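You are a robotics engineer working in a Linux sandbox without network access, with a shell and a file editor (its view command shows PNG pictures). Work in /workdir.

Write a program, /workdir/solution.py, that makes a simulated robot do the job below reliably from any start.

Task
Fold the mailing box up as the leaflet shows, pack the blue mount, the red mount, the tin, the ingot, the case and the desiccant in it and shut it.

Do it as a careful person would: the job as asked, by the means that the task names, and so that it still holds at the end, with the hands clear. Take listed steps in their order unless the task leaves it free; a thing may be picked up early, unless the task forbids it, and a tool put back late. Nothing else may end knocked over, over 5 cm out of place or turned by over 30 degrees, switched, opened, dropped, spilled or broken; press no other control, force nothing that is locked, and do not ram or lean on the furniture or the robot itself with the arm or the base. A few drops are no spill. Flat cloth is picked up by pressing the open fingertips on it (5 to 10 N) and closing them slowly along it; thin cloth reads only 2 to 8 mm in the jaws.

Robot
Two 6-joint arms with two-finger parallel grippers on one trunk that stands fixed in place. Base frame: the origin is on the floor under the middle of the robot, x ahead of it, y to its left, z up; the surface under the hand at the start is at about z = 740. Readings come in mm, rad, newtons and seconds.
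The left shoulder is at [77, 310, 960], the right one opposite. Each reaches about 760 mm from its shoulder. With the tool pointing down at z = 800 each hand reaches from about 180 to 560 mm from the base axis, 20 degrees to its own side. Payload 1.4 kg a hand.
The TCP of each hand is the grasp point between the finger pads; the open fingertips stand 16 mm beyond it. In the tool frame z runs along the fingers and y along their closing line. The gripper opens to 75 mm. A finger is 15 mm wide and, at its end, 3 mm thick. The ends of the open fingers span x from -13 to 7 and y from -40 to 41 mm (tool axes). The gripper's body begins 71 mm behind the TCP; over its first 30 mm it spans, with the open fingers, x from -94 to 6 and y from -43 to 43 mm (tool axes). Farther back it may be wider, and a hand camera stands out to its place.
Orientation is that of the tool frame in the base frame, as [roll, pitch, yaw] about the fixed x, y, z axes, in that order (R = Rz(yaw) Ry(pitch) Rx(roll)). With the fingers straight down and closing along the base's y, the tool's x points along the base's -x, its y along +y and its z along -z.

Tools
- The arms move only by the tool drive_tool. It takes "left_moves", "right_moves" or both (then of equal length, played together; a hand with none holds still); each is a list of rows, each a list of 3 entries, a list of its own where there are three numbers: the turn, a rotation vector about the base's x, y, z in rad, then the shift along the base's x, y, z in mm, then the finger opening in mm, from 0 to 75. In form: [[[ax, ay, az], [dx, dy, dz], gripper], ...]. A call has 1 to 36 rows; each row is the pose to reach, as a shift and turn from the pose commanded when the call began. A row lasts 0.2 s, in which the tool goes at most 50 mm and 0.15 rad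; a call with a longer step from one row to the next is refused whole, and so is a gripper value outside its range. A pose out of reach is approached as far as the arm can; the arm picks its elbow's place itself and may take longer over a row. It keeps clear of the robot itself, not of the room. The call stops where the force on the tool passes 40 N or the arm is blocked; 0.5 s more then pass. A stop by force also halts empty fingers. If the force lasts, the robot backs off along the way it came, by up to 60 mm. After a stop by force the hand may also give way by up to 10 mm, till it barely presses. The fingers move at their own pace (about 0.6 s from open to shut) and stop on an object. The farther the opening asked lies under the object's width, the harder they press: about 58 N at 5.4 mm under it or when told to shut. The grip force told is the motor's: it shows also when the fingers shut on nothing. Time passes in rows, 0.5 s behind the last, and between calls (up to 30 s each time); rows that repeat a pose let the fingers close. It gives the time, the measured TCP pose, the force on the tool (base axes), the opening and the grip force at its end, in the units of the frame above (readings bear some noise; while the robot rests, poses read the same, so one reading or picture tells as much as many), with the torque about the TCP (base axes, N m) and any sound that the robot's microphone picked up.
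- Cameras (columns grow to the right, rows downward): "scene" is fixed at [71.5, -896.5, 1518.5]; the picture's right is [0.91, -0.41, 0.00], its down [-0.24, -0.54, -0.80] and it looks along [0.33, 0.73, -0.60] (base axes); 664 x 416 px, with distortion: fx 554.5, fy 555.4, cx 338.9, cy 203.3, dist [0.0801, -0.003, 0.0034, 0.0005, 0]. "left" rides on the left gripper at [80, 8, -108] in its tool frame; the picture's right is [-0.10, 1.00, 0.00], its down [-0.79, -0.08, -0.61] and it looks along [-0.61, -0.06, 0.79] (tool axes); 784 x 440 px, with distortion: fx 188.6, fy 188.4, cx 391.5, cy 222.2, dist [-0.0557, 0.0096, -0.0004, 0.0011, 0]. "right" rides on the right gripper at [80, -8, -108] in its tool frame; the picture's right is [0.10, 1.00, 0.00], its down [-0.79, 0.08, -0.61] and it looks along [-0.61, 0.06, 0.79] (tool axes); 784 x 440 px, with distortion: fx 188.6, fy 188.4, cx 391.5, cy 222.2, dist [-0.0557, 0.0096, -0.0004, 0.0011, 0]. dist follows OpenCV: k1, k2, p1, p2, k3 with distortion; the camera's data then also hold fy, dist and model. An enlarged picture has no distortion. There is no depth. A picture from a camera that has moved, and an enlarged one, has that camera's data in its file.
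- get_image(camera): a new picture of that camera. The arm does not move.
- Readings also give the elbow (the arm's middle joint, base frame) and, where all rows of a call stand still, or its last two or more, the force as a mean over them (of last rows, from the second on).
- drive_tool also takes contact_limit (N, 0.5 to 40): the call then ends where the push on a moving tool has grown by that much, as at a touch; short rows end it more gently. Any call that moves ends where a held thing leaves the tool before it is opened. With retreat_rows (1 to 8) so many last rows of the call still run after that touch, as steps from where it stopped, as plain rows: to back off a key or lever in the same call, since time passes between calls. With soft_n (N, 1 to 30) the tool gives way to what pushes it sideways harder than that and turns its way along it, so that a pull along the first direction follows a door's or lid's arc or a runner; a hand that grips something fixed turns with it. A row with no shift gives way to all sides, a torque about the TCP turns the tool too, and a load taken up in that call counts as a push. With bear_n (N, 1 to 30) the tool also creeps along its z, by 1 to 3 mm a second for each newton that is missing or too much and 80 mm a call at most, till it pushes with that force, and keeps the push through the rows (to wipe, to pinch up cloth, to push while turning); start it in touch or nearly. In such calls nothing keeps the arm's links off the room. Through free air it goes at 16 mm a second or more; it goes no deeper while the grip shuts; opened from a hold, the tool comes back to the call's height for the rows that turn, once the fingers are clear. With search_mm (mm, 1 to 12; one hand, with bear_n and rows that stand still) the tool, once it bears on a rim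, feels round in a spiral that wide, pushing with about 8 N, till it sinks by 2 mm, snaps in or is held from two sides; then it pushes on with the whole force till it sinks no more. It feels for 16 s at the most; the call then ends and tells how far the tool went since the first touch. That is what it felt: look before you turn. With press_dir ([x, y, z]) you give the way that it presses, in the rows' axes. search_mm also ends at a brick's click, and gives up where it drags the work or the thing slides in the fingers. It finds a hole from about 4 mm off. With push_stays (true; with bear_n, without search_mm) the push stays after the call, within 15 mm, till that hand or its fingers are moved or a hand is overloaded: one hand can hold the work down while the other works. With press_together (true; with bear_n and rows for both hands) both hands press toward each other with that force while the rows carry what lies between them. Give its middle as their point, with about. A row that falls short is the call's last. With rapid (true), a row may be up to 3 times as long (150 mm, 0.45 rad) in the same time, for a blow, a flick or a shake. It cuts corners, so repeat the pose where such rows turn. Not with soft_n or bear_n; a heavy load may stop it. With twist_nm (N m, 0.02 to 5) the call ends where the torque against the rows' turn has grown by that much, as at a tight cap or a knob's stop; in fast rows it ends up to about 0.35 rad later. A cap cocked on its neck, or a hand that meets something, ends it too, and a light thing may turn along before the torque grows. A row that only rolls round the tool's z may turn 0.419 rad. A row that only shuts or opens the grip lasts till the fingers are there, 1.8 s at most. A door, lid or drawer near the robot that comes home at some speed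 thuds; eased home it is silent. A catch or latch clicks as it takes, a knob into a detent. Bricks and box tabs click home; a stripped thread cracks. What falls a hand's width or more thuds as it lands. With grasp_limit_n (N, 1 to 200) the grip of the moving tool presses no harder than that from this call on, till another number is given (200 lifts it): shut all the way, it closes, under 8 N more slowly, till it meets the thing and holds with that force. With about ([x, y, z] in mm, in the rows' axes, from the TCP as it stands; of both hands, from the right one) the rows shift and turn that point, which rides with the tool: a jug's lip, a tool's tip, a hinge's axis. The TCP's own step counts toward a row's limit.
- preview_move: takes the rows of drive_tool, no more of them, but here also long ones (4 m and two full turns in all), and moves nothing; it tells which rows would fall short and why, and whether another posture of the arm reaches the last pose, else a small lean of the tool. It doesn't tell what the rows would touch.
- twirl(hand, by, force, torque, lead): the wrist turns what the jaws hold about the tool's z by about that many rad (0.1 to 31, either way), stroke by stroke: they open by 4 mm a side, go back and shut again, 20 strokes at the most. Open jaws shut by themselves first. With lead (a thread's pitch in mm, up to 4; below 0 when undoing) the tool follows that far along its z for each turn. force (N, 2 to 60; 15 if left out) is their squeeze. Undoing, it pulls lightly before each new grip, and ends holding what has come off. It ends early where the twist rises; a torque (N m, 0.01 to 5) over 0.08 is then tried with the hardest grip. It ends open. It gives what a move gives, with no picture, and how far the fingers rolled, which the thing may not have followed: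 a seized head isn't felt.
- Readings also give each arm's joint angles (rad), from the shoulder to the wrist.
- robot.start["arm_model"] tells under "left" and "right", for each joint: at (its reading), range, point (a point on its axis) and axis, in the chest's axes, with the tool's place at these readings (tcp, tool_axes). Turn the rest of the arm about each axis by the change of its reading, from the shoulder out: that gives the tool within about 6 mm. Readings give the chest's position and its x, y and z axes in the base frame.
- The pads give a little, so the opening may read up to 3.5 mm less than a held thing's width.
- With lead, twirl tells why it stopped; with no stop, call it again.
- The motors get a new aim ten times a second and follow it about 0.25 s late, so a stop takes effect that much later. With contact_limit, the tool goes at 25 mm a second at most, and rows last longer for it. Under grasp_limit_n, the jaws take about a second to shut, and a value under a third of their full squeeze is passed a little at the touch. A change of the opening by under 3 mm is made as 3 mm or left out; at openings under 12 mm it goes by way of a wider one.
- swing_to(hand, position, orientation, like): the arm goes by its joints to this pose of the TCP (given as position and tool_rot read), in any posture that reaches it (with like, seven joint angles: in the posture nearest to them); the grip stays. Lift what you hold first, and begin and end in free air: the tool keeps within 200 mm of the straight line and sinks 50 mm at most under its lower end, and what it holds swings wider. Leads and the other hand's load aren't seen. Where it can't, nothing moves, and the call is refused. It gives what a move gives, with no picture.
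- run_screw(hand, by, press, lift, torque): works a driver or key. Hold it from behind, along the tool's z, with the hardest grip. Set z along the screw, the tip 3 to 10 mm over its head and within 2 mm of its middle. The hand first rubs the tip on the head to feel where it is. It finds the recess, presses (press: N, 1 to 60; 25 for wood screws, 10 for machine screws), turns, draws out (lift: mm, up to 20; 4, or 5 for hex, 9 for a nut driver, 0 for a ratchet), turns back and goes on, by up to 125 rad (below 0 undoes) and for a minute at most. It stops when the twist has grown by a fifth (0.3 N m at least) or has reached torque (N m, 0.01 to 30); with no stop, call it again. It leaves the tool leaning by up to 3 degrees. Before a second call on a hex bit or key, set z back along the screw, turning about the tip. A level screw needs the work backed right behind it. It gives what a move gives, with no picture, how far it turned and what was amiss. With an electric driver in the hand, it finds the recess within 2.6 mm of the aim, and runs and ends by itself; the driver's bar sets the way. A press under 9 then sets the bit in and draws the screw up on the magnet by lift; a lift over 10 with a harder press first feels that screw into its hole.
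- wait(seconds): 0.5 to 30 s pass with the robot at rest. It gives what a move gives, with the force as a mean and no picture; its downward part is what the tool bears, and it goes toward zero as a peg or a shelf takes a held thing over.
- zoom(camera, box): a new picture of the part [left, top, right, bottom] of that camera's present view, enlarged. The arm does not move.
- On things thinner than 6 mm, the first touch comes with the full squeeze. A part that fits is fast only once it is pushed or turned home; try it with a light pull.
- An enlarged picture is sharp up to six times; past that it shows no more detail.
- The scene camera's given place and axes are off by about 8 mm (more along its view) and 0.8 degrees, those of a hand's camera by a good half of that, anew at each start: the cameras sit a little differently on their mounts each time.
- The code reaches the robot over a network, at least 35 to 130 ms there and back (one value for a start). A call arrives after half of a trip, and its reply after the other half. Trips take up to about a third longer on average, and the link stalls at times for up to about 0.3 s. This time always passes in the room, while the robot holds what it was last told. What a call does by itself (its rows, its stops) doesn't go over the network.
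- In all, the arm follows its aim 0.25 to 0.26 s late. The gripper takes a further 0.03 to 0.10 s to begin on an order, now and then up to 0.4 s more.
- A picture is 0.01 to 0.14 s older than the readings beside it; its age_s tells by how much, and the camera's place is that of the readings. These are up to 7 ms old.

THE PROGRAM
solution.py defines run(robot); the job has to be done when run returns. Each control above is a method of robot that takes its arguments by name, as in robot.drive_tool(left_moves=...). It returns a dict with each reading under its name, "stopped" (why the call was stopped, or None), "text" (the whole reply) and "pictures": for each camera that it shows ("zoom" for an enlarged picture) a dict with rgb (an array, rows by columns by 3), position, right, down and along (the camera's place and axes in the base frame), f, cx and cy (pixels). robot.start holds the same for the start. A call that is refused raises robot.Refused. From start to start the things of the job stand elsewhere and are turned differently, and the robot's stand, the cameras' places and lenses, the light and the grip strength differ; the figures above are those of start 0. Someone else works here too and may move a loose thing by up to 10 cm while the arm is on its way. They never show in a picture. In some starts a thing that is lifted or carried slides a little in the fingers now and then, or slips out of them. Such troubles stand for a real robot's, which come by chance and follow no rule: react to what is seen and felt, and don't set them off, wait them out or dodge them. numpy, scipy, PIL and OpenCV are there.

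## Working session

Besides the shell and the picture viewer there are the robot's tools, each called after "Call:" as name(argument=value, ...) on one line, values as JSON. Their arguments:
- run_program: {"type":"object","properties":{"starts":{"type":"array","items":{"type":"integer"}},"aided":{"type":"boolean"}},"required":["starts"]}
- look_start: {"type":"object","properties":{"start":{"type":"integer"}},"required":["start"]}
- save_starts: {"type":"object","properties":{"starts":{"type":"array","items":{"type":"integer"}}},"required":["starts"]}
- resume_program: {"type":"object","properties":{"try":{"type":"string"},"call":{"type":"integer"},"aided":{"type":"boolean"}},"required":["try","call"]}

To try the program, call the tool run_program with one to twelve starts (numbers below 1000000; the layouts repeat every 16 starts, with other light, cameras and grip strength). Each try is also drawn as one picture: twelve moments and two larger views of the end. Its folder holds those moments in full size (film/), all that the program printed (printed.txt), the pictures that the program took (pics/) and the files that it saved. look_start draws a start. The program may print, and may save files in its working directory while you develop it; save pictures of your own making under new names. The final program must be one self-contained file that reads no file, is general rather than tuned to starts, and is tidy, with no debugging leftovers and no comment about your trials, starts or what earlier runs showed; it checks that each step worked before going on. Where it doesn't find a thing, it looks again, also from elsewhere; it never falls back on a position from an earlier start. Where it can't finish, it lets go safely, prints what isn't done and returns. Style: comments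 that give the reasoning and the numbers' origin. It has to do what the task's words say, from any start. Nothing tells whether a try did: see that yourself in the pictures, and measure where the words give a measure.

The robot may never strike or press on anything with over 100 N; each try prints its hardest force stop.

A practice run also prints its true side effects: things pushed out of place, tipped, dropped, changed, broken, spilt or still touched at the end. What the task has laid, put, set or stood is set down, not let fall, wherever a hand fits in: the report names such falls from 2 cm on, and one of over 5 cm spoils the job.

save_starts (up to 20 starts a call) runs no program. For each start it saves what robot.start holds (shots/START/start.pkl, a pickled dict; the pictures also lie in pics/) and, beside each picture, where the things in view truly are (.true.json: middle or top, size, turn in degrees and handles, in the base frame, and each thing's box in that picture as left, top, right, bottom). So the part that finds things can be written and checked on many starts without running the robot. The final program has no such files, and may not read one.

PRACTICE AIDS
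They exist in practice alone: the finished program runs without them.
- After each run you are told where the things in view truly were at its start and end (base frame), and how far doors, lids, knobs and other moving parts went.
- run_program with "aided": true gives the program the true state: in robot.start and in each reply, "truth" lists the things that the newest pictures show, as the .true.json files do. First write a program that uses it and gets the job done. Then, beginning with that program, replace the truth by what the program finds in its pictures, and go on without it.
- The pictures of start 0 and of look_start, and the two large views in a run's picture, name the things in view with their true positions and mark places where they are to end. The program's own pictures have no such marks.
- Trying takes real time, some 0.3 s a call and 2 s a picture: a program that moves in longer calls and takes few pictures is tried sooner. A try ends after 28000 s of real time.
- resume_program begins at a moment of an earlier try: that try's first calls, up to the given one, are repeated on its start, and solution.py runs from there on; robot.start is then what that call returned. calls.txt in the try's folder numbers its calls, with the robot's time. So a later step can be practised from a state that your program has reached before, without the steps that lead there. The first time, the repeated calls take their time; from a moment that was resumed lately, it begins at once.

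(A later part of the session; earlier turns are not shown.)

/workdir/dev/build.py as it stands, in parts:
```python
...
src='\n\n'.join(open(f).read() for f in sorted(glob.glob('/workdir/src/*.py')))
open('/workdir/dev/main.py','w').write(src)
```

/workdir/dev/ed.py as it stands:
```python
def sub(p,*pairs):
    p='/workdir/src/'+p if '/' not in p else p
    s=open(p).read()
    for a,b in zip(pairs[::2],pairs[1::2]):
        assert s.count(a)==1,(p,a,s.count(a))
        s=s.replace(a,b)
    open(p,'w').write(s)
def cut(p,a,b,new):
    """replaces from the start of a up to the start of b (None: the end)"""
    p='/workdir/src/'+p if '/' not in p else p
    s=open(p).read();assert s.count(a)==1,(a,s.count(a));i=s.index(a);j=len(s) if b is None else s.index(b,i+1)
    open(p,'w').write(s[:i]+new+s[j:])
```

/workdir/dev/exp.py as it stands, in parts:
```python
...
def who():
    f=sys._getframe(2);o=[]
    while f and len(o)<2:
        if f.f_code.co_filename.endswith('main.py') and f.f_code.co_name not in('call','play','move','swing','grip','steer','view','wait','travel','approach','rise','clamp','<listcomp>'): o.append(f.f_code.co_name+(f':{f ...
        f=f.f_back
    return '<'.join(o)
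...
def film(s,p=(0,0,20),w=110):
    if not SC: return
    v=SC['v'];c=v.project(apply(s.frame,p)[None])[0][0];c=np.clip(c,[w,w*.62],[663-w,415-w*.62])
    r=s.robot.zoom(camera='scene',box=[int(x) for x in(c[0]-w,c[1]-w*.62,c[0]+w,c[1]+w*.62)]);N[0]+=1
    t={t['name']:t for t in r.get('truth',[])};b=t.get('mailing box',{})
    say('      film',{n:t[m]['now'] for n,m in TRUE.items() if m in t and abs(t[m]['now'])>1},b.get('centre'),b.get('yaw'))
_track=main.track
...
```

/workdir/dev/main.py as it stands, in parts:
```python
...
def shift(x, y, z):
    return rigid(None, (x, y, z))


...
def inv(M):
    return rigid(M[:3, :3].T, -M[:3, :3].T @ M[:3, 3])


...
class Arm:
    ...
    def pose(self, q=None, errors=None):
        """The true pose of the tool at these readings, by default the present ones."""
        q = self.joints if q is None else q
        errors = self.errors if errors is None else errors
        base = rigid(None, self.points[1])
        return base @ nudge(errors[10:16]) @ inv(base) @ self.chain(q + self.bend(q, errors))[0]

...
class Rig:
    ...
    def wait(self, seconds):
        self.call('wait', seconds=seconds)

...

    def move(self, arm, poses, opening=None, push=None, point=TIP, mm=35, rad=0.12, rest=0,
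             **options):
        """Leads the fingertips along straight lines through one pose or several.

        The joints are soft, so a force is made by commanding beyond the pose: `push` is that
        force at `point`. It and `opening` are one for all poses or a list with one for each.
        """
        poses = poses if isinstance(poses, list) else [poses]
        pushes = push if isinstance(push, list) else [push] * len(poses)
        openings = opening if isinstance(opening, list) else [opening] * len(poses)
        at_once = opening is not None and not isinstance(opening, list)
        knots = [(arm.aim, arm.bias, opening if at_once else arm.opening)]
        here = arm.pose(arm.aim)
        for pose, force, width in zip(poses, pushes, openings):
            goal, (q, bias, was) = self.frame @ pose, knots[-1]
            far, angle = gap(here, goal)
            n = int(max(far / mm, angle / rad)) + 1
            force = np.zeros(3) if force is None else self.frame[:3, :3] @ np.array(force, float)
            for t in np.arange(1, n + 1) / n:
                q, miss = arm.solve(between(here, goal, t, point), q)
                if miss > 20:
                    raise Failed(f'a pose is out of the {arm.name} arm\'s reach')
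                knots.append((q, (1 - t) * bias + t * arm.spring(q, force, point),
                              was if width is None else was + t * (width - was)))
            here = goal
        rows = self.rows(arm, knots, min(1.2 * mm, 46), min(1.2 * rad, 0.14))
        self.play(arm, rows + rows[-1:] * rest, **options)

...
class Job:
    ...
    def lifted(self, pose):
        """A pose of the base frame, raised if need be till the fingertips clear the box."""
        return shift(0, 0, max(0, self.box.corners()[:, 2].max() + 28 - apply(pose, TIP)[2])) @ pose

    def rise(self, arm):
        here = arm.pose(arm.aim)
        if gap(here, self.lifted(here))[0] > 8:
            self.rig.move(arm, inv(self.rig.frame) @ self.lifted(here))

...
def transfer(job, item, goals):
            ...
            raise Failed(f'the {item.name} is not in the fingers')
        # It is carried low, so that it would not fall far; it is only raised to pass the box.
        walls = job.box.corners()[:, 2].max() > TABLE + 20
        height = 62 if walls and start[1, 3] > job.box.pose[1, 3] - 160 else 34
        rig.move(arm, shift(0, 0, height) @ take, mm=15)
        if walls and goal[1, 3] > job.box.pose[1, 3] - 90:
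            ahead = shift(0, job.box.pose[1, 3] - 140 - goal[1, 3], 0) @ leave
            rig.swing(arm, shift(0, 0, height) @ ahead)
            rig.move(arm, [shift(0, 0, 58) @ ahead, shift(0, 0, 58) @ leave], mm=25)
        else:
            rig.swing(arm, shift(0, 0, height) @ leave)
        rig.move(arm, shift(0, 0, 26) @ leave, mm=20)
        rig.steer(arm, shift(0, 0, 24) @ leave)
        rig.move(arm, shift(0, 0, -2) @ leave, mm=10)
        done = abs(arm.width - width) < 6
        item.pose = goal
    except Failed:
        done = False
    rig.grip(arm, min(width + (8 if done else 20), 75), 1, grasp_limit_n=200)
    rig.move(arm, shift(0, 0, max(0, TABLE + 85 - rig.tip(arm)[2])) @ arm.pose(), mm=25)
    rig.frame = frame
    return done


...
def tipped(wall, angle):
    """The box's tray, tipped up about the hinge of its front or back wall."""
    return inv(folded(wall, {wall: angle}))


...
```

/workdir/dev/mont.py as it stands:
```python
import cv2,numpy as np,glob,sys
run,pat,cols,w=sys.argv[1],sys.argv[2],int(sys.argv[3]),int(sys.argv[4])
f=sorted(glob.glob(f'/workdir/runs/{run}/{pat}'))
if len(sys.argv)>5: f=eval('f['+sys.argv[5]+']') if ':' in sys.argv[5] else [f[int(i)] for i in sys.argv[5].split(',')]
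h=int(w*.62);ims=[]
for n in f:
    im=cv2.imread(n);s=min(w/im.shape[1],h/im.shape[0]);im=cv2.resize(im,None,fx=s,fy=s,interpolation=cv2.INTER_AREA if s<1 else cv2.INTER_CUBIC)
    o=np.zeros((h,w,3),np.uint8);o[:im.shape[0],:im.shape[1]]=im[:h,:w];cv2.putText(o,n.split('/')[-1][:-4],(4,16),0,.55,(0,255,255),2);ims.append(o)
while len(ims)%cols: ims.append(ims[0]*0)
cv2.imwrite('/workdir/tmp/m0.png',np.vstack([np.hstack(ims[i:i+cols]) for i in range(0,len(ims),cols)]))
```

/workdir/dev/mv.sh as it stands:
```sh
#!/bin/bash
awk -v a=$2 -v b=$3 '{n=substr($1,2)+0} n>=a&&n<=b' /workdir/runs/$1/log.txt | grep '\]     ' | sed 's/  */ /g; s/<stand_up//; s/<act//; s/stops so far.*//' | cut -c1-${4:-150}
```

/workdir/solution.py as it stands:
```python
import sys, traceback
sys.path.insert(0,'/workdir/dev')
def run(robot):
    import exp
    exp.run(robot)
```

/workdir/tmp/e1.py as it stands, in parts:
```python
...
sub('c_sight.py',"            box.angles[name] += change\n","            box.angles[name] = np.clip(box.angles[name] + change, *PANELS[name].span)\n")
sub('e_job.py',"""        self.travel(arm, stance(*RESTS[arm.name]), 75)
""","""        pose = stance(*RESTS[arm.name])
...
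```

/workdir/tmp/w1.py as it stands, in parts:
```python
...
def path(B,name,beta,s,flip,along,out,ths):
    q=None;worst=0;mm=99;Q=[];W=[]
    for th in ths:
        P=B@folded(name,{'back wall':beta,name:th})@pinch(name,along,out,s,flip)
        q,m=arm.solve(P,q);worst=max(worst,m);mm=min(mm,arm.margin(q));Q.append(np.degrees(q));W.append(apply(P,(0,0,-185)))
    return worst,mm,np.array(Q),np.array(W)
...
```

View /workdir/runs/073_start14/film.png

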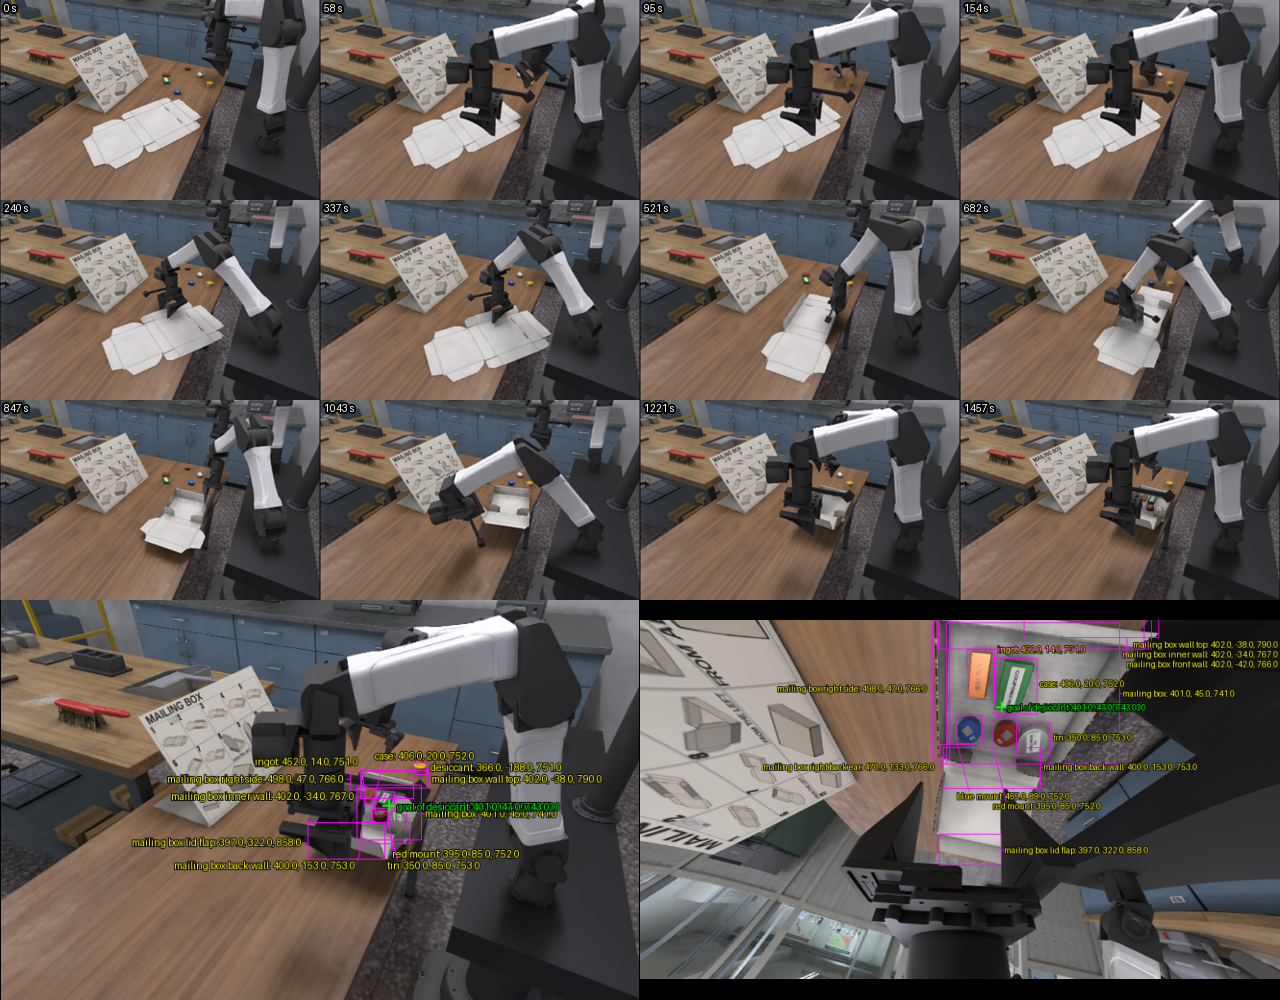

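```bash
cd /workdir && bash dev/mv.sh 073_start14 459 472 190; bash dev/mv.sh 073_start14 495 510 190;  bash dev/mv.sh 073_start14 752 763 190; bash dev/mv.sh 073_start14 817 846 190; grep -n "out of reach" runs/073_start14/full.txt | cut -c1-300 | head; grep -n -i "stopped" runs/073_start14/calls.txt | head
```

```text
[459 825s] grab:1409 l tip [-95.1 18.5 76.9] lag [ 1.4 0.5 -1.7] o 30.0 F [5.4, -6.7, -2.0] m 30 
[460 826s] grab:1410 l tip [-97.1 34. 25.8] lag [-0.5 -1. 0.3] o 30.0 F [-0.3, 0.1, 2.5] m 42 
[461 828s] grab:1411 l tip [-97. 33.9 26.3] lag [-0.5 -1.1 0.8] o 2.0 F [-1.3, 0.2, 1.7] m 42 
[462 829s] carry:1327 l tip [-104.9 -10.3 27. ] lag [1.1 3.1 1.5] o 2.0 F [-5.4, 6.3, 1.1] m 34 
[463 835s] tip_tray:1488 l tip [-95.8 100. 67.6] lag [ 0.7 -5.1 12.3] o 1.7 F [-5.0, -3.3, 13.6] m 18 
[465 843s] tip_tray:1490 l tip [-92.9 39.5 45.3] lag [ 3.6 4.5 19.8] o 2.0 F [-2.7, 4.7, 9.4] m 30 
[466 844s] carry:1327 l tip [-85.6 35.9 44.9] lag [ 2.8 10.1 19.4] o 2.0 F [-2.4, 3.0, 9.8] m 31 
[467 846s] release:1339 l tip [-92.1 36.9 30.2] lag [4.4 1.9 4.7] o 25.1 F [0.5, -0.6, 2.3] m 34 
[468 847s] release:1340 l tip [-95. 24. 70.8] lag [ 1.5 4.4 -2.2] o 25.1 F [-3.1, 5.9, -0.8] m 25 
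[469 848s] look:903<repeat l tip [-94.3 22.1 153.3] lag [ 2.2 2.5 -3.2] o 25.1 F [1.3, -1.6, -3.9] m 8 
[470 849s] look:903<repeat l tip [-69.3 19.1 155.8] lag [ 0.7 -0.9 -0.7] o 25.1 F [-3.7, 0.5, 0.4] m 22 
[495 881s] grab:1409 l tip [-94.5 18.8 79.2] lag [ 1.9 0.8 -1.6] o 30.0 F [6.1, -6.7, -2.1] m 31 
[496 882s] grab:1409 l tip [-95.7 19. 78.4] lag [0.8 1. 0.6] o 30.0 F [-0.2, 0.9, 0.9] m 31 
[497 883s] grab:1410 l tip [-97.9 33.8 26.4] lag [-1.4 -1.2 0.9] o 30.0 F [-1.1, 2.5, 3.2] m 43 
[498 885s] grab:1411 l tip [-97.4 34.7 25.6] lag [-0.9 -0.3 0.1] o 2.0 F [-2.4, 1.2, 0.8] m 43 
[499 886s] carry:1327 l tip [-100.6 -15.9 25.9] lag [1.8 2.1 0.4] o 2.0 F [-2.8, 3.8, 0.7] m 34 
[500 892s] tip_tray:1488 l tip [-94. 106.5 56.1] lag [2.5 1.5 0.8] o 2.0 F [-2.0, -3.5, 7.3] m 21 
[502 900s] tip_tray:1490 l tip [-95.7 35. 26.1] lag [0.8 0. 0.6] o 2.0 F [-4.9, 7.0, 1.8] m 34 
[503 902s] carry:1327 l tip [-87.8 26.9 26.4] lag [0.5 1.2 0.9] o 2.0 F [0.9, -0.4, 0.7] m 35 
[504 903s] release:1339 l tip [-96.6 35.6 26.6] lag [-0.1 0.6 1.1] o 25.1 F [-0.1, 0.3, 0.4] m 35 
[505 904s] release:1340 l tip [-95.2 23.2 71.5] lag [ 1.3 3.7 -1.6] o 25.1 F [1.7, -1.8, -1.3] m 25 
[506 905s] look:903<repeat l tip [-94.5 21.5 151.3] lag [ 2. 1.9 -4.5] o 25.1 F [-0.5, 0.8, -1.1] m 9 
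[507 906s] look:903<repeat l tip [-69.9 18.5 154.7] lag [ 0.1 -1.5 -1.2] o 25.1 F [3.2, -3.1, 0.2] m 22 
[510 909s] look:903<repeat l tip [ 98.4 18.4 157.9] lag [-1.6 -1.6 2.1] o 25.1 F [-6.4, 2.0, -1.2] m 25 
[753 1330s] transfer:1175<pack_item r tip [ 51.7 -6.9 168.4] lag [1.3 2.5 2.3] o 74.9 F [-1.6, -1.1, 0.0] m 3 
[754 1332s] spy:1154<transfer r tip [ 208.7 -151.4 166.4] lag [-2. 0.7 0.3] o 74.9 F [-13.2, -4.1, -2.5] m 24 
[755 1333s] spy:1154<transfer r tip [ 224.2 -146.1 93. ] lag [-2.2 1.4 0.5] o 74.9 F [2.1, 0.8, 0.9] m 19 
[758 1336s] spy:1159<transfer r tip [ 215.5 -156.3 130.9] lag [-1.1 2.1 -5.8] o 74.9 F [-1.7, -0.3, -2.0] m 22 
[759 1336s] survey:1089<spy r tip [ 206.8 -159.1 158.4] lag [-1.8 1.5 -5.1] o 74.9 F [-9.9, -1.9, -3.4] m 28 
[760 1342s] survey:1089<spy r tip [ -86.9 -445.8 189.2] lag [ 4.1 1.6 -0.8] o 74.9 F [-1.3, 1.2, -1.2] m 19 
[763 1345s] survey:1089<spy r tip [ 57.6 -451.8 192. ] lag [-1.3 -1.9 2. ] o 74.9 F [-11.0, 3.2, -3.5] m 21 
[818 1427s] transfer:1182<pack_item r tip [ 469.9 -140.2 776.7] lag [ 0.8 -0.8 -2.3] o 74.9 F [11.3, 3.9, -1.7] m 26 
[819 1428s] transfer:1183<pack_item r tip [ 470.5 -140.2 747.2] lag [ 1.4 -0.8 3.2] o 74.9 F [1.0, 0.8, 1.1] m 31 
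[820 1430s] transfer:1184<pack_item r tip [ 470.9 -140.3 745.5] lag [ 1.8 -0.9 1.5] o 55.4 F [-2.9, -1.0, -0.3] m 31 
[821 1431s] transfer:1190<pack_item r tip [ 469.9 -140.4 772.9] lag [ 0.8 -1.1 -5.1] o 55.4 F [2.7, 1.4, -2.3] m 26 
[822 1433s] transfer:1193<pack_item r tip [405.2 -93.9 776.1] lag [-0.9 -2.8 -4.9] o 55.4 F [8.8, 4.6, -2.3] m 35 
[823 1434s] transfer:1194<pack_item r tip [406.9 24.4 803.6] lag [ 0.8 -0.5 -1.4] o 55.4 F [-12.2, -10.8, -1.2] m 14 
[824 1436s] transfer:1197<pack_item r tip [407.4 24.8 773.4] lag [ 1.3 -0.1 0.4] o 55.4 F [11.8, 8.8, -1.6] m 20 
[825 1436s] transfer:1198<pack_item r tip [404.9 22.9 768.1] lag [-1.2 -2. -3. ] o 55.4 F [1.3, 2.3, -0.8] m 21 
[826 1437s] transfer:1199<pack_item r tip [407.5 24.7 748.3] lag [ 1.4 -0.2 3.3] o 55.4 F [1.5, 1.6, 2.3] m 25 
[827 1439s] transfer:1204<pack_item r tip [407.2 24.4 746.5] lag [ 1.1 -0.5 1.5] o 63.4 F [-1.7, -1.0, -0.2] m 25 
[828 1440s] transfer:1205<pack_item r tip [406.3 24.8 818.8] lag [-0.9 0.4 -6.2] o 63.4 F [-0.7, -1.4, -0.8] m 12 
[829 1440s] film {'front wall': 89.5, 'wall top': 80.8, 'inner wall': 98.2, 'near side': 90.1, 'near front ear': 89.6, 'far side': 88.7, 'far front ear': 89.6, 'far back ear': 83.4} [401.0, 
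[830 1441s] let_go:866<look r tip [ 1.5 -25.2 76.2] lag [-0.7 -1.1 -2.6] o 63.4 F [13.0, 10.5, -0.3] m 13 
[831 1442s] let_go:867<look r tip [ 0.8 -25.7 74.5] lag [-1.4 -1.7 -4.3] o 74.6 F [3.9, 1.8, -0.1] m 13 
[832 1444s] let_go:868<look r tip [ 0.6 -25.2 117.8] lag [-0.2 0.4 -1.7] o 74.6 F [-6.3, -4.8, -1.7] m 3 
[835 1445s] film {'front wall': 89.5, 'wall top': 80.8, 'inner wall': 98.2, 'near side': 90.1, 'near front ear': 89.6, 'far side': 88.7, 'far front ear': 89.6, 'far back ear': 83.4} [401.0, 
[836 1446s] let_go:866<look r tip [ 2. -24.1 120.9] lag [0.7 0.1 0.3] o 74.6 F [9.5, 7.7, 1.3] m 1 
[837 1447s] let_go:867<look r tip [ 1.6 -24.4 120.4] lag [ 0.4 -0.2 -0.1] o 74.6 F [1.1, 1.7, -0.1] m 1 
[838 1448s] let_go:868<look r tip [ -0.3 -24.1 161.1] lag [-0.2 1.4 -3.1] o 74.6 F [-4.4, -3.5, -3.1] m 1 
[841 1453s] look:903<pack_item r tip [-68.1 38.1 163.2] lag [ 1.9 -1.9 -3.5] o 74.6 F [1.1, 3.2, 0.2] m 15 
[844 1456s] look:903<pack_item r tip [ 38.5 28. 169.1] lag [-0.7 -1. 2.4] o 74.6 F [6.7, 7.9, 0.7] m 10 
```

```bash
cd /workdir && cat > tmp/e2.py <<'EOF'
import sys;sys.path.insert(0,'/workdir/dev')
from ed import *
sub('a_core.py',"""rad=0.12, rest=0,
             **options):""","""rad=0.12, rest=0,
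             slack=20, **options):""","if miss > 20:","if miss > slack:")
sub('e_job.py',"inv(self.rig.frame) @ self.lifted(here))","inv(self.rig.frame) @ self.lifted(here), slack=70)")
sub('f_carry.py',"[shift(0, 0, 58) @ ahead, shift(0, 0, 58) @ leave]","[shift(0, 0, 61) @ ahead, shift(0, 0, 59) @ leave]",
 "@ arm.pose(), mm=25)","@ arm.pose(), mm=25, slack=70)")
EOF
python3 tmp/e2.py; python3 dev/build.py; cat > dev/cfg.py <<'EOF'
FILM=['tt']
TOL=2
NEXT='shut'
def steps(m,S,first):
    from main import tipped,np,Z
    def tt(job, wall, held, top):
        for a in np.linspace(0, top, 7)[1:]:
            job.rig.move(job.left, tipped(wall, a) @ held, push=-2 * Z, rad=0.08)
        job.rig.wait(4)
        for a in np.linspace(top, 0, 4)[1:]:
            job.rig.move(job.left, tipped(wall, a) @ held, rad=0.1)
    m.tip_tray=tt
    return S[first:first+1]
EOF
sed -i "s/say('      film',{n:t\[m\]\['now'\] for n,m in TRUE.items() if m in t and abs(t\[m\]\['now'\])>1}/say('      film',{''.join(w[0] for w in n.split()):t[m]['now'] for n,m in TRUE.items() if m in t and abs(t[m]['now'])>1}/; s/if f.f_code.co_filename.endswith('main.py')/if f.f_code.co_filename.endswith(('main.py','cfg.py'))/" dev/exp.py; grep -n "film'," dev/exp.py
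```

```text
36:    say('      film',{''.join(w[0] for w in n.split()):t[m]['now'] for n,m in TRUE.items() if m in t and abs(t[m]['now'])>1},b.get('centre'),b.get('yaw'))
```

Call:
resume_program(try="073_start14", call=458, aided=true)

```text
start 14: the program ran to its end; ended at 867 s after 39 calls; force stops 0; side effects: none; picture: runs/074_start14/film.png
truly, at the start (base frame, mm): mailing box middle [496.0, 235.0, 741.0], turned -31.0 degrees; blue mount middle [510.0, -25.0, 749.0], turned -134.0 degrees; mailing box inside top [496.0, 236.0, 743.0], turned -31.0 degrees; red mount middle [560.0, -333.0, 749.0], turned 117.0 degrees; tin middle [453.0, -270.0, 750.0], turned -53.0 degrees; ingot middle [656.0, -184.0, 748.0], turned 14.0 degrees; case middle [621.0, -110.0, 749.0], turned 127.0 degrees; desiccant middle [366.0, -188.0, 751.0], turned 14.0 degrees; mailing box left front ear middle [335.0, 199.0, 741.0], turned to -0.0 degrees (shut 90.0, open 0.0); mailing box inner wall middle [412.0, 93.0, 741.0], turned to 0.0 degrees (shut 90.0, open 0.0); mailing box wall top middle [425.0, 116.0, 741.0], turned to -0.0 degrees (shut 90.0, open 0.0); mailing box front wall middle [439.0, 139.0, 741.0], turned to -0.0 degrees (shut 90.0, open 0.0); mailing box left side middle [392.0, 296.0, 741.0], turned to 0.0 degrees (shut 90.0, open 0.0); mailing box right front ear middle [542.0, 77.0, 741.0], turned to -0.0 degrees (shut 90.0, open 0.0); mailing box right side middle [600.0, 173.0, 741.0], turned to 0.0 degrees (shut 90.0, open 0.0); mailing box left back ear middle [448.0, 391.0, 741.0], turned to 0.0 degrees (shut 90.0, open 0.0)
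truly, at the end (base frame, mm): mailing box middle [404.0, 73.0, 741.0], turned 1.0 degrees; blue mount middle [471.0, -157.0, 749.0], turned -148.0 degrees; mailing box inside top [404.0, 75.0, 743.0], turned 1.0 degrees; red mount middle [560.0, -333.0, 749.0], turned 117.0 degrees; tin middle [453.0, -270.0, 750.0], turned -53.0 degrees; ingot middle [656.0, -184.0, 748.0], turned 14.0 degrees; case middle [621.0, -110.0, 749.0], turned 127.0 degrees; desiccant middle [366.0, -188.0, 751.0], turned 14.0 degrees; mailing box right lid wing middle [511.0, 273.0, 814.0], turned to 0.5 degrees (shut 90.0, open 0.0); mailing box lid flap middle [399.0, 354.0, 867.0], turned to 0.0 degrees (shut 90.0, open 0.0); mailing box lid middle [401.0, 269.0, 812.0], turned to -0.6 degrees (shut 90.0, open 0.0); mailing box right back ear middle [472.0, 160.0, 766.0], turned to 83.7 degrees (shut 90.0, open 0.0); mailing box back wall middle [402.0, 180.0, 755.0], turned to 33.4 degrees (shut 90.0, open 0.0); mailing box left lid wing middle [290.0, 270.0, 814.0], turned to 0.3 degrees (shut 90.0, open 0.0); mailing box left back ear middle [333.0, 157.0, 765.0], turned to 86.4 degrees (shut 90.0, open 0.0); mailing box right side middle [501.0, 75.0, 766.0], turned to 88.7 degrees (shut 90.0, open 0.0)
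truly, parts that move: mailing box left front ear turns from 90 (shut) to 0 (open) degrees: -0 at the start, -0 to 105.9 on the way, 89.6 at the end; mailing box inner wall turns from 90 (shut) to 0 (open) degrees: 0 at the start, 0 to 106.2 on the way, 98.3 at the end; mailing box wall top turns from 90 (shut) to 0 (open) degrees: -0 at the start, -0 to 98.2 on the way, 80.7 at the end; mailing box front wall turns from 90 (shut) to 0 (open) degrees: -0 at the start, -0 to 91.8 on the way, 89.5 at the end; mailing box left side turns from 90 (shut) to 0 (open) degrees: 0 at the start, 0 to 90.8 on the way, 90.7 at the end; mailing box right front ear turns from 90 (shut) to 0 (open) degrees: -0 at the start, -0 to 100.1 on the way, 89.6 at the end; mailing box right side turns from 90 (shut) to 0 (open) degrees: 0 at the start, 0 to 88.7 on the way, 88.7 at the end; mailing box left back ear turns from 90 (shut) to 0 (open) degrees: 0 at the start, -7.5 to 143.1 on the way, 86.4 at the end
```

```bash
cd /workdir && bash dev/mv.sh 074_start14 459 490 190 | sed "s/'fw': [0-9.]*, //; s/'wt': [0-9.]*, //; s/'iw': [0-9.]*, //"; python3 dev/mont.py 074_start14 'pics/*zoom.png' 3 420 2>&1 | tail -1
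```

```text
[459 825s] grab:1409 l tip [-95.6 16.8 76.6] lag [ 0.8 -1.2 -2. ] o 30.0 F [0.6, 0.3, -1.3] m 30 
[460 826s] grab:1410 l tip [-97.3 33.7 26.7] lag [-0.8 -1.3 1.2] o 30.0 F [0.1, 0.1, 0.6] m 42 
[461 828s] grab:1411 l tip [-96.3 34.4 25.9] lag [ 0.2 -0.6 0.4] o 2.0 F [1.0, -1.6, 0.5] m 42 
[462 829s] carry:1327 l tip [-104.9 -9.7 26.5] lag [1. 3.7 1. ] o 2.0 F [-1.9, 4.1, 1.1] m 34 
[463 830s] tt:8 l tip [-95.6 44.7 37.6] lag [0.9 2.4 0.4] o 2.0 F [2.4, -4.2, 1.2] m 47 
[464 830s] film {'bw': 11.4, 'ns': 89.5, 'nfe': 89.6, 'nbe': 83.2, 'fbe': 84.0} [398.0, 101.0, 761.0] 9.0
[465 832s] tt:8 l tip [-95.6 54.4 48.2] lag [0.9 2. 1.3] o 2.0 F [2.8, -4.2, 1.6] m 49 
[466 832s] film {'bw': 25.1, 'ns': 89.5, 'nfe': 89.6, 'nbe': 82.9, 'fbe': 83.8} [397.0, 108.0, 780.0] 10.0
[467 833s] tt:8 l tip [-95.6 67.7 54.8] lag [0.9 3.4 0.9] o 2.0 F [3.2, -2.7, 3.4] m 37 
[468 833s] film {'bw': 40.1, 'ns': 89.3, 'nfe': 89.6, 'nbe': 85.3} [395.0, 119.0, 797.0] 10.0
[469 835s] tt:8 l tip [-95.1 81.3 58.9] lag [1.4 3.7 1.2] o 2.0 F [3.5, -0.6, 4.1] m 28 
[470 835s] film {'bw': 54.2, 'ns': 89.8, 'nfe': 89.6, 'nbe': 87.1} [393.0, 136.0, 812.0] 10.0
[471 836s] tt:8 l tip [-94.4 93.7 59.6] lag [2.1 2.2 1.4] o 2.0 F [-0.8, -0.2, 6.3] m 22 
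[472 836s] film {'bw': 68.5, 'ns': 90.4, 'nfe': 89.6, 'nbe': 88.4} [391.0, 154.0, 822.0] 11.0
[473 838s] tt:8 l tip [-93.4 105.5 56.4] lag [3. 0.4 1.1] o 2.0 F [-0.5, -1.8, 6.9] m 21 
[474 838s] film {'bw': 83.5, 'ns': 90.8, 'nfe': 89.6, 'nbe': 89.3} [389.0, 173.0, 828.0] 11.0
[476 844s] tt:11 l tip [-95.5 77.3 59.9] lag [ 1. -0.3 2.2] o 2.0 F [-3.5, 1.9, -0.8] m 27 
[477 844s] film {'bw': 55.7, 'ns': 90.8, 'nfe': 89.6, 'nbe': 87.9} [393.0, 133.0, 814.0] 11.0
[478 846s] tt:11 l tip [-95.5 51.6 48.6] lag [ 1. -0.7 1.6] o 2.0 F [-2.1, 3.5, 1.2] m 48 
[479 846s] film {'bw': 34.1, 'ns': 90.8, 'nfe': 89.6, 'nbe': 86.5} [398.0, 105.0, 783.0] 10.0
[480 847s] tt:11 l tip [-95.1 34.7 27.1] lag [ 1.4 -0.3 1.6] o 2.0 F [-2.7, 4.1, 2.0] m 34 
[481 847s] film {'bw': 33.5, 'ns': 90.8, 'nfe': 89.6, 'nbe': 86.5} [399.0, 95.0, 743.0] 10.0
[482 849s] carry:1327 l tip [-88.5 26.9 26.6] lag [-0.2 1.1 1.1] o 2.0 F [4.0, -3.3, 0.7] m 35 
[483 850s] release:1339 l tip [-97.1 35.9 26.5] lag [-0.6 0.9 1. ] o 25.1 F [0.1, 0.6, -0.7] m 35 
[484 851s] release:1340 l tip [-96.4 22. 69.7] lag [ 0.1 2.5 -3.4] o 25.1 F [-0.5, 1.6, -2.3] m 25 
[485 852s] look:903<repeat l tip [-96. 19.9 153.2] lag [ 0.5 0.3 -3.3] o 25.1 F [0.2, 0.6, -3.8] m 9 
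[486 854s] look:903<repeat l tip [-68.8 19.1 155.4] lag [ 1.2 -0.9 -1.2] o 25.1 F [3.2, -3.1, 1.5] m 22 
[489 857s] look:903<repeat l tip [ 97.6 19.3 157. ] lag [-2.4 -0.7 0.5] o 25.1 F [-12.7, 8.5, -3.8] m 25 
```

View /workdir/tmp/m0.png

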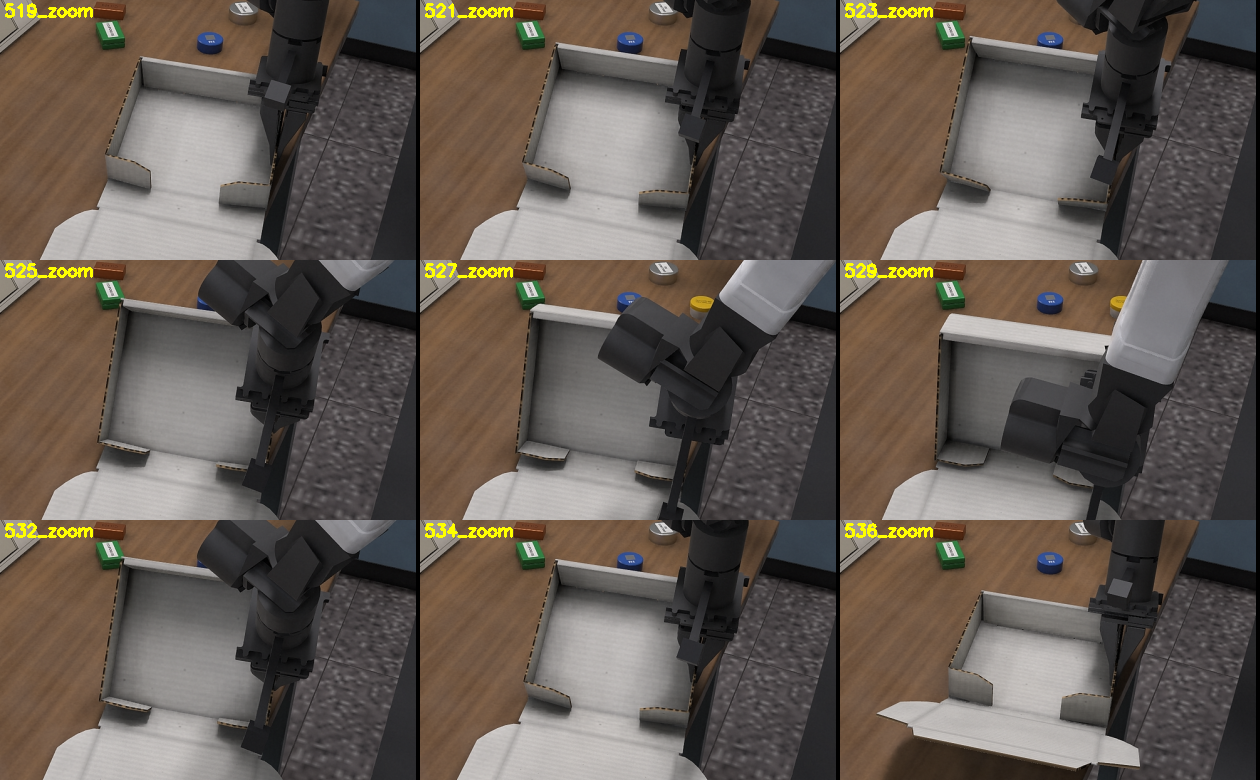

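```bash
cd /workdir && grep -n "def " dev/steps.py | tr '\n' ';' | cut -c1-1500; echo; sed -n '/^FW/,$p' dev/steps.py | head -80; ls runs/059*/ | head -20; ls -d runs/05[3-9]*
```

```text
2:def park(g,h):;6:def relean(g,n,along,out,slant,flip,top,before=None,after=None,wait=6,h='left'):;15:def front_ears(g):;18:def front_tilt(g):;21:def prefold(g,h='right',flip=1,sl=-14):;29:def rollover(g,h='right'):;32:    def P(v,z,l,o): return put(S@ori(180,l,-90),[0,v,z],trail(o));36:def front_roll(g,h='right'):;39:    def P(v,z,l,o): return put(S@ori(180,l,-90),[0,v,z],lead(o));56:def grip_front(g,h='right'):;58:def free_front(g,h='right'):;60:def stopper(g,h='right'):;62:def unstop(g,h='right'):;64:def back_tilt(g,h='left'):;67:def raise_flat(g,n,flip,along,L,h='left',sl=0):;73:def Lof(x,y,yaw=0): return Bof(x,y,yaw)@T(p=[0,-215,0]);74:def lidlean(g,h,name,flip,along,top,wait=6,before=None,after=None,sl=0,back=27):;85:def hand_at(h,p,az):;89:def pack1(g,n,u,v,h='right'):;100:def lidang(A): return {'back wall':min(A,90),'lid':max(0,A-90)};101:def lidpush(A,o=60,back=14,bw=90,dn=0):;105:def lidpress(A,o=0,back=40):;107:def flapat(al,ga,r=26,o=26,lean=62,bw=88):;110:def servo(g,n=1,gain=1,mm=6,**W):;116:def flapat(al,ga,r=26,o=56,lean=30,bw=87):;

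FW=put(rod([0,1,0],rad(-8))@ori(180),[0,-83.3,22])
def grip_front(g,h='right'):
    g.mv(h,T(p=[0,0,60])@FW,o=35);g.mv(h,FW,mm=20);g.mv(h,FW,o=0,hold=3);g.mv(h,FW,F=[0,0,-5]);g.rep(h)
def free_front(g,h='right'):
    g.mv(h,FW);g.mv(h,FW,o=35,hold=2);g.mv(h,T(p=[0,0,60])@FW)
def stopper(g,h='right'):
    R=ori(270,45,-95);g.mv(h,put(R,[0,-125,70]),o=70);g.mv(h,put(R,[0,-115,18]));g.mv(h,put(R,[0,-94.5,18]),mm=8);g.rep(h)
def unstop(g,h='right'):
    R=ori(270,45,-95);g.mv(h,[put(R,[0,-120,25]),put(ori(230,20,-90),[-20,-300,140])])
def back_tilt(g,h='left'):
    g.mv(h,put(ori(150),[50,50,130]));at=grab(g,h,'far side',45,24,-24,-1);tilt(g,h,at,1,84,back=47)
    g.mv(h,tiltT(1,47)@at(),o=25,hold=1);g.mv(h,tiltT(1,47)@at(60));g.look((0,100,60),130,'released');g.setB()
def raise_flat(g,n,flip,along,L,h='left',sl=0):
    for k in range(4):
        th=g.st['ang'].get(n,0)
        if th>=22: break
        fork(g,h,n,flip,along,30,L=L,th=max(th,0))
    vpinch(g,h,n,flip,along,g.st['ang'][n],L,sl)
def Lof(x,y,yaw=0): return Bof(x,y,yaw)@T(p=[0,-215,0])
def lidlean(g,h,name,flip,along,top,wait=6,before=None,after=None,sl=0,back=27):
    p,e,t=edge(name);r=app(g.inbox(h),TIP)[2]-1.5
    at=lambda a,r=r,b=0:frame(name,{name:a,'back wall':b})@pinch(name,along,r,sl,flip)
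    if before is not None: carry(g,h,at(90),before)
    g.mv(h,[at(a) for a in np.linspace(90,top,5)],F=[0,0,-2],rad=.08);g.wait(wait);g.rep(h);g.look(p,60,'leaned')
    rest=(top-13)/1.5
    g.mv(h,[at(a) for a in np.linspace(top,rest,5)[1:]],F=[0,0,-1],rad=.1)
    if after is not None: carry(g,h,at(rest),after)
    g.mv(h,[at(rest,b=b) for b in np.linspace(0,back,4)],rad=.08)
    g.mv(h,at(rest,b=back),o=25,hold=1);g.mv(h,at(rest,70,back));g.look(p,130,'released');g.setB()
SIZE={'blue mount':(40,40,18),'red mount':(40,40,18),'tin':(48,48,20),'ingot':(50,28,17),'case':(56,36,19),'desiccant':(38,38,22)}
def hand_at(h,p,az):
    """tool with x toward az (world), leaning toward its base as far as the reach asks"""
    b=np.array([60,300 if h=='left' else -300]);d=b-p[:2];l=np.clip((np.linalg.norm(d)-440)/5.5,0,45)
    return T(ori(az,l,np.degrees(np.arctan2(d[1],d[0]))),p)
def pack1(g,n,u,v,h='right'):
    t=g.truth[n];c=np.array(t['centre'],float);c[2]=740+20;L,W,Hh=SIZE[n]
    b=np.degrees(np.arctan2(-300-c[1],60-c[0]))%360
    az=b if L==W else b+(t['yaw']-b+90)%180-90
    M=hand_at(h,c,az);M=M@T(p=[0,0,0]);up=T(p=[0,0,100])
    g.go(**{h:g.aim(h,up@M)},gr=min(75,W+24));g.go(**{h:g.aim(h,M)},mm=20);g.go(gr=0,hold=4,grasp_limit_n=25);g.rep(h)
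    g.go(**{h:g.aim(h,up@M)},mm=25)
    d=app(g.B,[u,v,23]);yaw=np.degrees(np.arctan2(g.B[1,0],g.B[0,0]))
    want=yaw+(270 if abs(az-b)>45 else 180)
    N=T(rod([0,0,1],rad((np.degrees(np.arctan2(-300-d[1],60-d[0]))-b))),d)@T(M[:3,:3]) if L!=W else hand_at(h,d,np.degrees(np.arctan2(-300-d[1],60-d[0])))
    g.go(**{h:g.aim(h,up@N)});g.go(**{h:g.aim(h,N)},mm=15);g.go(gr=W+10,hold=3);g.go(**{h:g.aim(h,up@N)},mm=25);g.look((0,0,20),130,n)
def lidang(A): return {'back wall':min(A,90),'lid':max(0,A-90)}
def lidpush(A,o=60,back=14,bw=90,dn=0):
    a={'back wall':min(A,bw),'lid':max(0,A-bw)};p=app(frame('lid',a),[0,297.6-back,dn])
    l=np.interp(A,[30,90,120,180],[35,20,15,0])
    return put(rod([0,1,0],rad(-15))@ori(180,l,90),p,TIP+[0,o/2,0])
def lidpress(A,o=0,back=40):
    return put(rod([0,1,0],rad(-15))@ori(180,30,90),app(frame('lid',lidang(A)),[0,297.6-back,0]),TIP+[0,o/2,0])
def flapat(al,ga,r=26,o=26,lean=62,bw=88):
    F=frame('flap',{'back wall':bw,'lid':180-al-bw,'flap':ga});pt=TIP+[0,o/2+3,0]
    return put(ori(180,lean,-90),app(F,[0,297.6+r,0]),pt),F[:3,2],pt
def servo(g,n=1,gain=1,mm=6,**W):
    for _ in range(n):
        C={}
        for h,P in W.items():
            M=g.aim(h,g.B@P);A=g.at(h);C[h]=lerp(A,M,gain)@inv(A)@g.cmd[h]
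        g.go(**C,mm=mm,rad=.05)
def flapat(al,ga,r=26,o=56,lean=30,bw=87):
    F=frame('flap',{'back wall':bw,'lid':180-al-bw,'flap':ga});pt=TIP+[0,-o/2,0]
    return put(rod([0,1,0],rad(-8))@ori(180,lean,-90),app(F,[0,297.6+r,0]),pt),F[:3,2],pt
calls.txt
film
film.png
hist.pkl
log.txt
pics
printed.txt
solution.py
states.pkl
runs/053_start7
runs/054_start7
runs/055_start7
runs/056_start7
runs/057_start7
runs/058_start7
runs/059_start7
```

```bash
cd /workdir && cat runs/059_start7/log.txt | cut -c1-260 | tail -70; grep -n "lidpush\|flapat" -r dev/*.py tmp/*.py runs/05[3-9]*/solution.py | cut -c1-120 | head -20
```

```text
[469] go l at[405.6 149.6 765.2] err[-1.3 14.2 -6.4] [3.3 0.9 1.4] F[-3.1, 3.6, 0.4] o60.2 r at[401.3  -9.7 826.1] err[  2.3 -11.    3.1] [-1.5 -0.  -1. ] F[-0.8, -4.9, 1.2] o56.1 
[470] go l at[405.8 149.4 765.6] err[-1.1 14.  -6.1] [3.4 0.9 1.2] F[-0.1, 3.6, -0.8] o60.2 r at[400.6  -8.7 824.9] err[  3.  -11.9   0.2] [-2.  -0.2 -1.1] F[-1.5, -3.3, 4.8] o56.1 
[470]     tip right [  0.7 -73.1  54.4] o 56.1 grip 0.9 [-0.1  3.5 -2.6]
[471]     (-72, 57, 30) {'flap': 89.1} [404, 46, 741] -1.0
[472] go l at[406.5 149.3 764.4] err[-0.4 13.7 -6.9] [3.2 0.5 1.1] F[3.2, 2.3, -0.2] o60.2 r at[400.5  -5.5 823.1] err[  3.6 -13.6  -3.7] [-2.4 -0.1 -1. ] F[0.6, -3.9, 0.8] o56.1 
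[473] go l at[405.3 149.8 763.9] err[-0.8 14.  -8.2] [3.2 0.3 0.9] F[-1.9, 2.1, -0.9] o60.2 r at[400.6  -4.4 824.5] err[  4.2 -14.2  -6.5] [-2.9  0.  -0.9] F[4.2, -1.1, 0.2] o56.3 
[473]     tip right [  0.7 -69.8  54.4] o 56.3 grip 1.1 [-1.   2.7  0.2]
[474]     (-69, 57, 28) {'flap': 94.1} [404, 46, 741] -1.0
[475] go l at[405.6 149.7 765.1] err[-1.  14.1 -8.3] [3.1 0.3 0.9] F[7.2, 2.6, -3.9] o60.2 r at[400.   -0.7 828. ] err[  4.1 -15.3  -4. ] [-2.7 -0.3 -1. ] F[6.0, -0.1, -1.6] o56.1 
[476] go l at[405.4 149.6 764.8] err[-1.3 14.2 -8.7] [3.1 0.2 0.8] F[3.9, 2.7, -2.3] o60.2 r at[400.1  -0.4 827.5] err[  4.3 -15.7  -2.8] [-2.6 -0.2 -1.1] F[-1.6, -5.0, 1.1] o56.3 
[476]     tip right [  0.1 -67.4  58.1] o 56.3 grip 1.0 [-0.7  3.4 -1.4]
[477]     (-67, 57, 24) {'lid': 78.3, 'flap': 97.7} [403, 46, 741] -1.0
[478] go l at[405.4 149.6 764.8] err[-1.6 14.2 -9.1] [3.  0.2 0.7] F[1.3, 3.0, -1.2] o60.2 r at[399.8   2.3 828.7] err[  3.9 -16.3   3.1] [-1.9 -0.2 -1. ] F[-6.9, -10.9, 2.9] o56.3 
[479] go l at[405.1 149.7 765.5] err[-2.2 14.3 -8.8] [3.  0.5 0.7] F[-0.7, 2.9, -0.9] o60.2 r at[399.8   0.9 823.3] err[  3.7 -17.9   2. ] [-2.4  0.3 -0.9] F[-4.3, -7.1, 2.7] o56.3 
[479]     tip right [ -0.4 -68.8  56. ] o 56.3 grip 1.8 [-0.4  3.9 -3.2]
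[480]     (-67, 57, 18) {'lid': 81.0, 'flap': 94.6} [403, 46, 741] -1.0
[481] go l at[406.4 149.3 765.8] err[-1.4 14.1 -8.2] [3.  0.5 0.9] F[1.7, 4.5, -1.3] o60.2 r at[399.2   1.7 822.2] err[  2.5 -17.6   2.8] [-2.6  0.1 -0.7] F[-2.8, -5.7, 2.1] o56.1 
[482] go l at[405.7 149.6 765.9] err[-1.4 14.1 -7.6] [2.9 0.6 0.7] F[-0.8, 2.8, 0.7] o60.2 r at[399.4   1.8 822.1] err[  1.7 -17.3   2. ] [-2.9 -0.  -0.5] F[-1.9, -5.0, 0.8] o56.1 
[482]     tip right [ -0.6 -69.8  56.4] o 56.1 grip 1.2 [-0.3  3.4 -2.8]
[483]     (-70, 57, 13) {'lid': 83.0, 'flap': 91.2} [403, 46, 741] -1.0
[484] go l at[406.  149.4 764.6] err[-1.1 13.9 -8.1] [2.7 0.4 0.9] F[2.5, 2.7, -0.3] o60.2 r at[399.2   3.  823.5] err[  0.3 -11.3   6.1] [-1.4  0.4 -0.1] F[-7.2, -8.9, 1.3] o55.9 
[485] go l at[406.1 149.3 765.4] err[-0.6 13.7 -7.9] [2.5 0.3 0.9] F[-1.4, 2.5, -0.3] o60.2 r at[399.5   2.3 822.7] err[-0.5 -6.1  8.3] [-0.4  0.4  0.2] F[-2.0, -3.7, 3.3] o55.9 
[485]     tip right [ -0.6 -70.6  58.4] o 55.9 grip 0.1 [ 0.5  1.6 -3.8]
[486]     (-76, 57, 8) {} [403, 46, 741] -1.0
[487] go l at[405.  152.4 764.3] err[-0.7  1.3 -0.9] [0.1 0.1 0.1] F[-7.3, -0.2, 2.7] o60.2 r at[401.5  -1.5 824. ] err[1.  8.7 4. ] [2.5 0.1 0.2] F[3.0, 3.0, 0.1] o55.9 
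[488]     eased {} [403, 46, 741] -1.0
[489] go r at[398.8 -25.3 880.3] err[-2.1  1.9 -3. ] [ 0.6  0.7 -0.1] F[0.8, 0.4, -2.8] o55.9 
[490] go l at[404.  187.3 842.9] err[-2.1  0.2 -5.1] [0.3 0.3 0.2] F[0.0, -1.1, -2.6] o60.2 
[491]     free {} [403, 46, 741] -1.0
[493]     free {} [403, 46, 741] -1.0
[494] go l at[402.7  20.8 867. ] err[ 0.2  1.4 -0.4] [-0.4 -0.2 -0.3] F[-3.1, 2.7, -0.5] o0.0 
[495] go l at[399.6  20.7 799.7] err[ 5.1 -4.9 11.6] [-1.9 -1.1  0. ] F[-0.4, 0.5, 4.2] o0.0 
[495]     tip left [ -2.3 -33.2  50.2] o 0.0 grip 41.5
[496]     3 {'lid': 94.2, 'flap': 85.4} [403, 46, 741] -1.0
[497] go l at[399.5  21.8 798.7] err[ 18.1 -18.1  29.3] [-5.5 -3.5 -0.1] F[-0.3, -0.1, 9.0] o0.0 
[497]     tip left [ -2.4 -32.   49.1] o 0.0 grip 41.4
[498]     8 {'wall top': 81.6, 'flap': 83.7} [403, 46, 741] -1.0
[499] go l at[398.6  22.4 796.8] err[ 34.2 -35.6  47.5] [-10.   -6.7  -0.2] F[1.9, 0.1, 14.5] o0.0 
[499]     tip left [ -3.3 -31.4  47.2] o 0.0 grip 42.1
[500]     14 {} [403, 46, 741] -1.0
[501] go l at[400.9  18.3 800.2] err[-1.   1.   0.2] [-0.1  0.3  0.1] F[2.4, -2.6, -1.7] o0.0 
[502] go l at[400.8  28.9 834.5] err[-1.4  1.2 -5.6] [0.4 0.2 0.1] F[2.3, -1.2, -3.3] o0.0 
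[502]     tip left [ -1.4 -25.4  85. ] o 0.0 grip 41.5
[503]     up {} [403, 46, 741] -1.0
[504] go l at[404.2  79.7 935.1] err[ 1.3  1.3 -5. ] [0.4 0.  0.1] F[-0.7, -1.4, -4.0] o0.0 
[506]     later {} [403, 46, 741] -1.0
[508]     later {} [403, 46, 741] -1.0
dev/steps.py:101:def lidpush(A,o=60,back=14,bw=90,dn=0):
dev/steps.py:107:def flapat(al,ga,r=26,o=26,lean=62,bw=88):
dev/steps.py:116:def flapat(al,ga,r=26,o=56,lean=30,bw=87):
```

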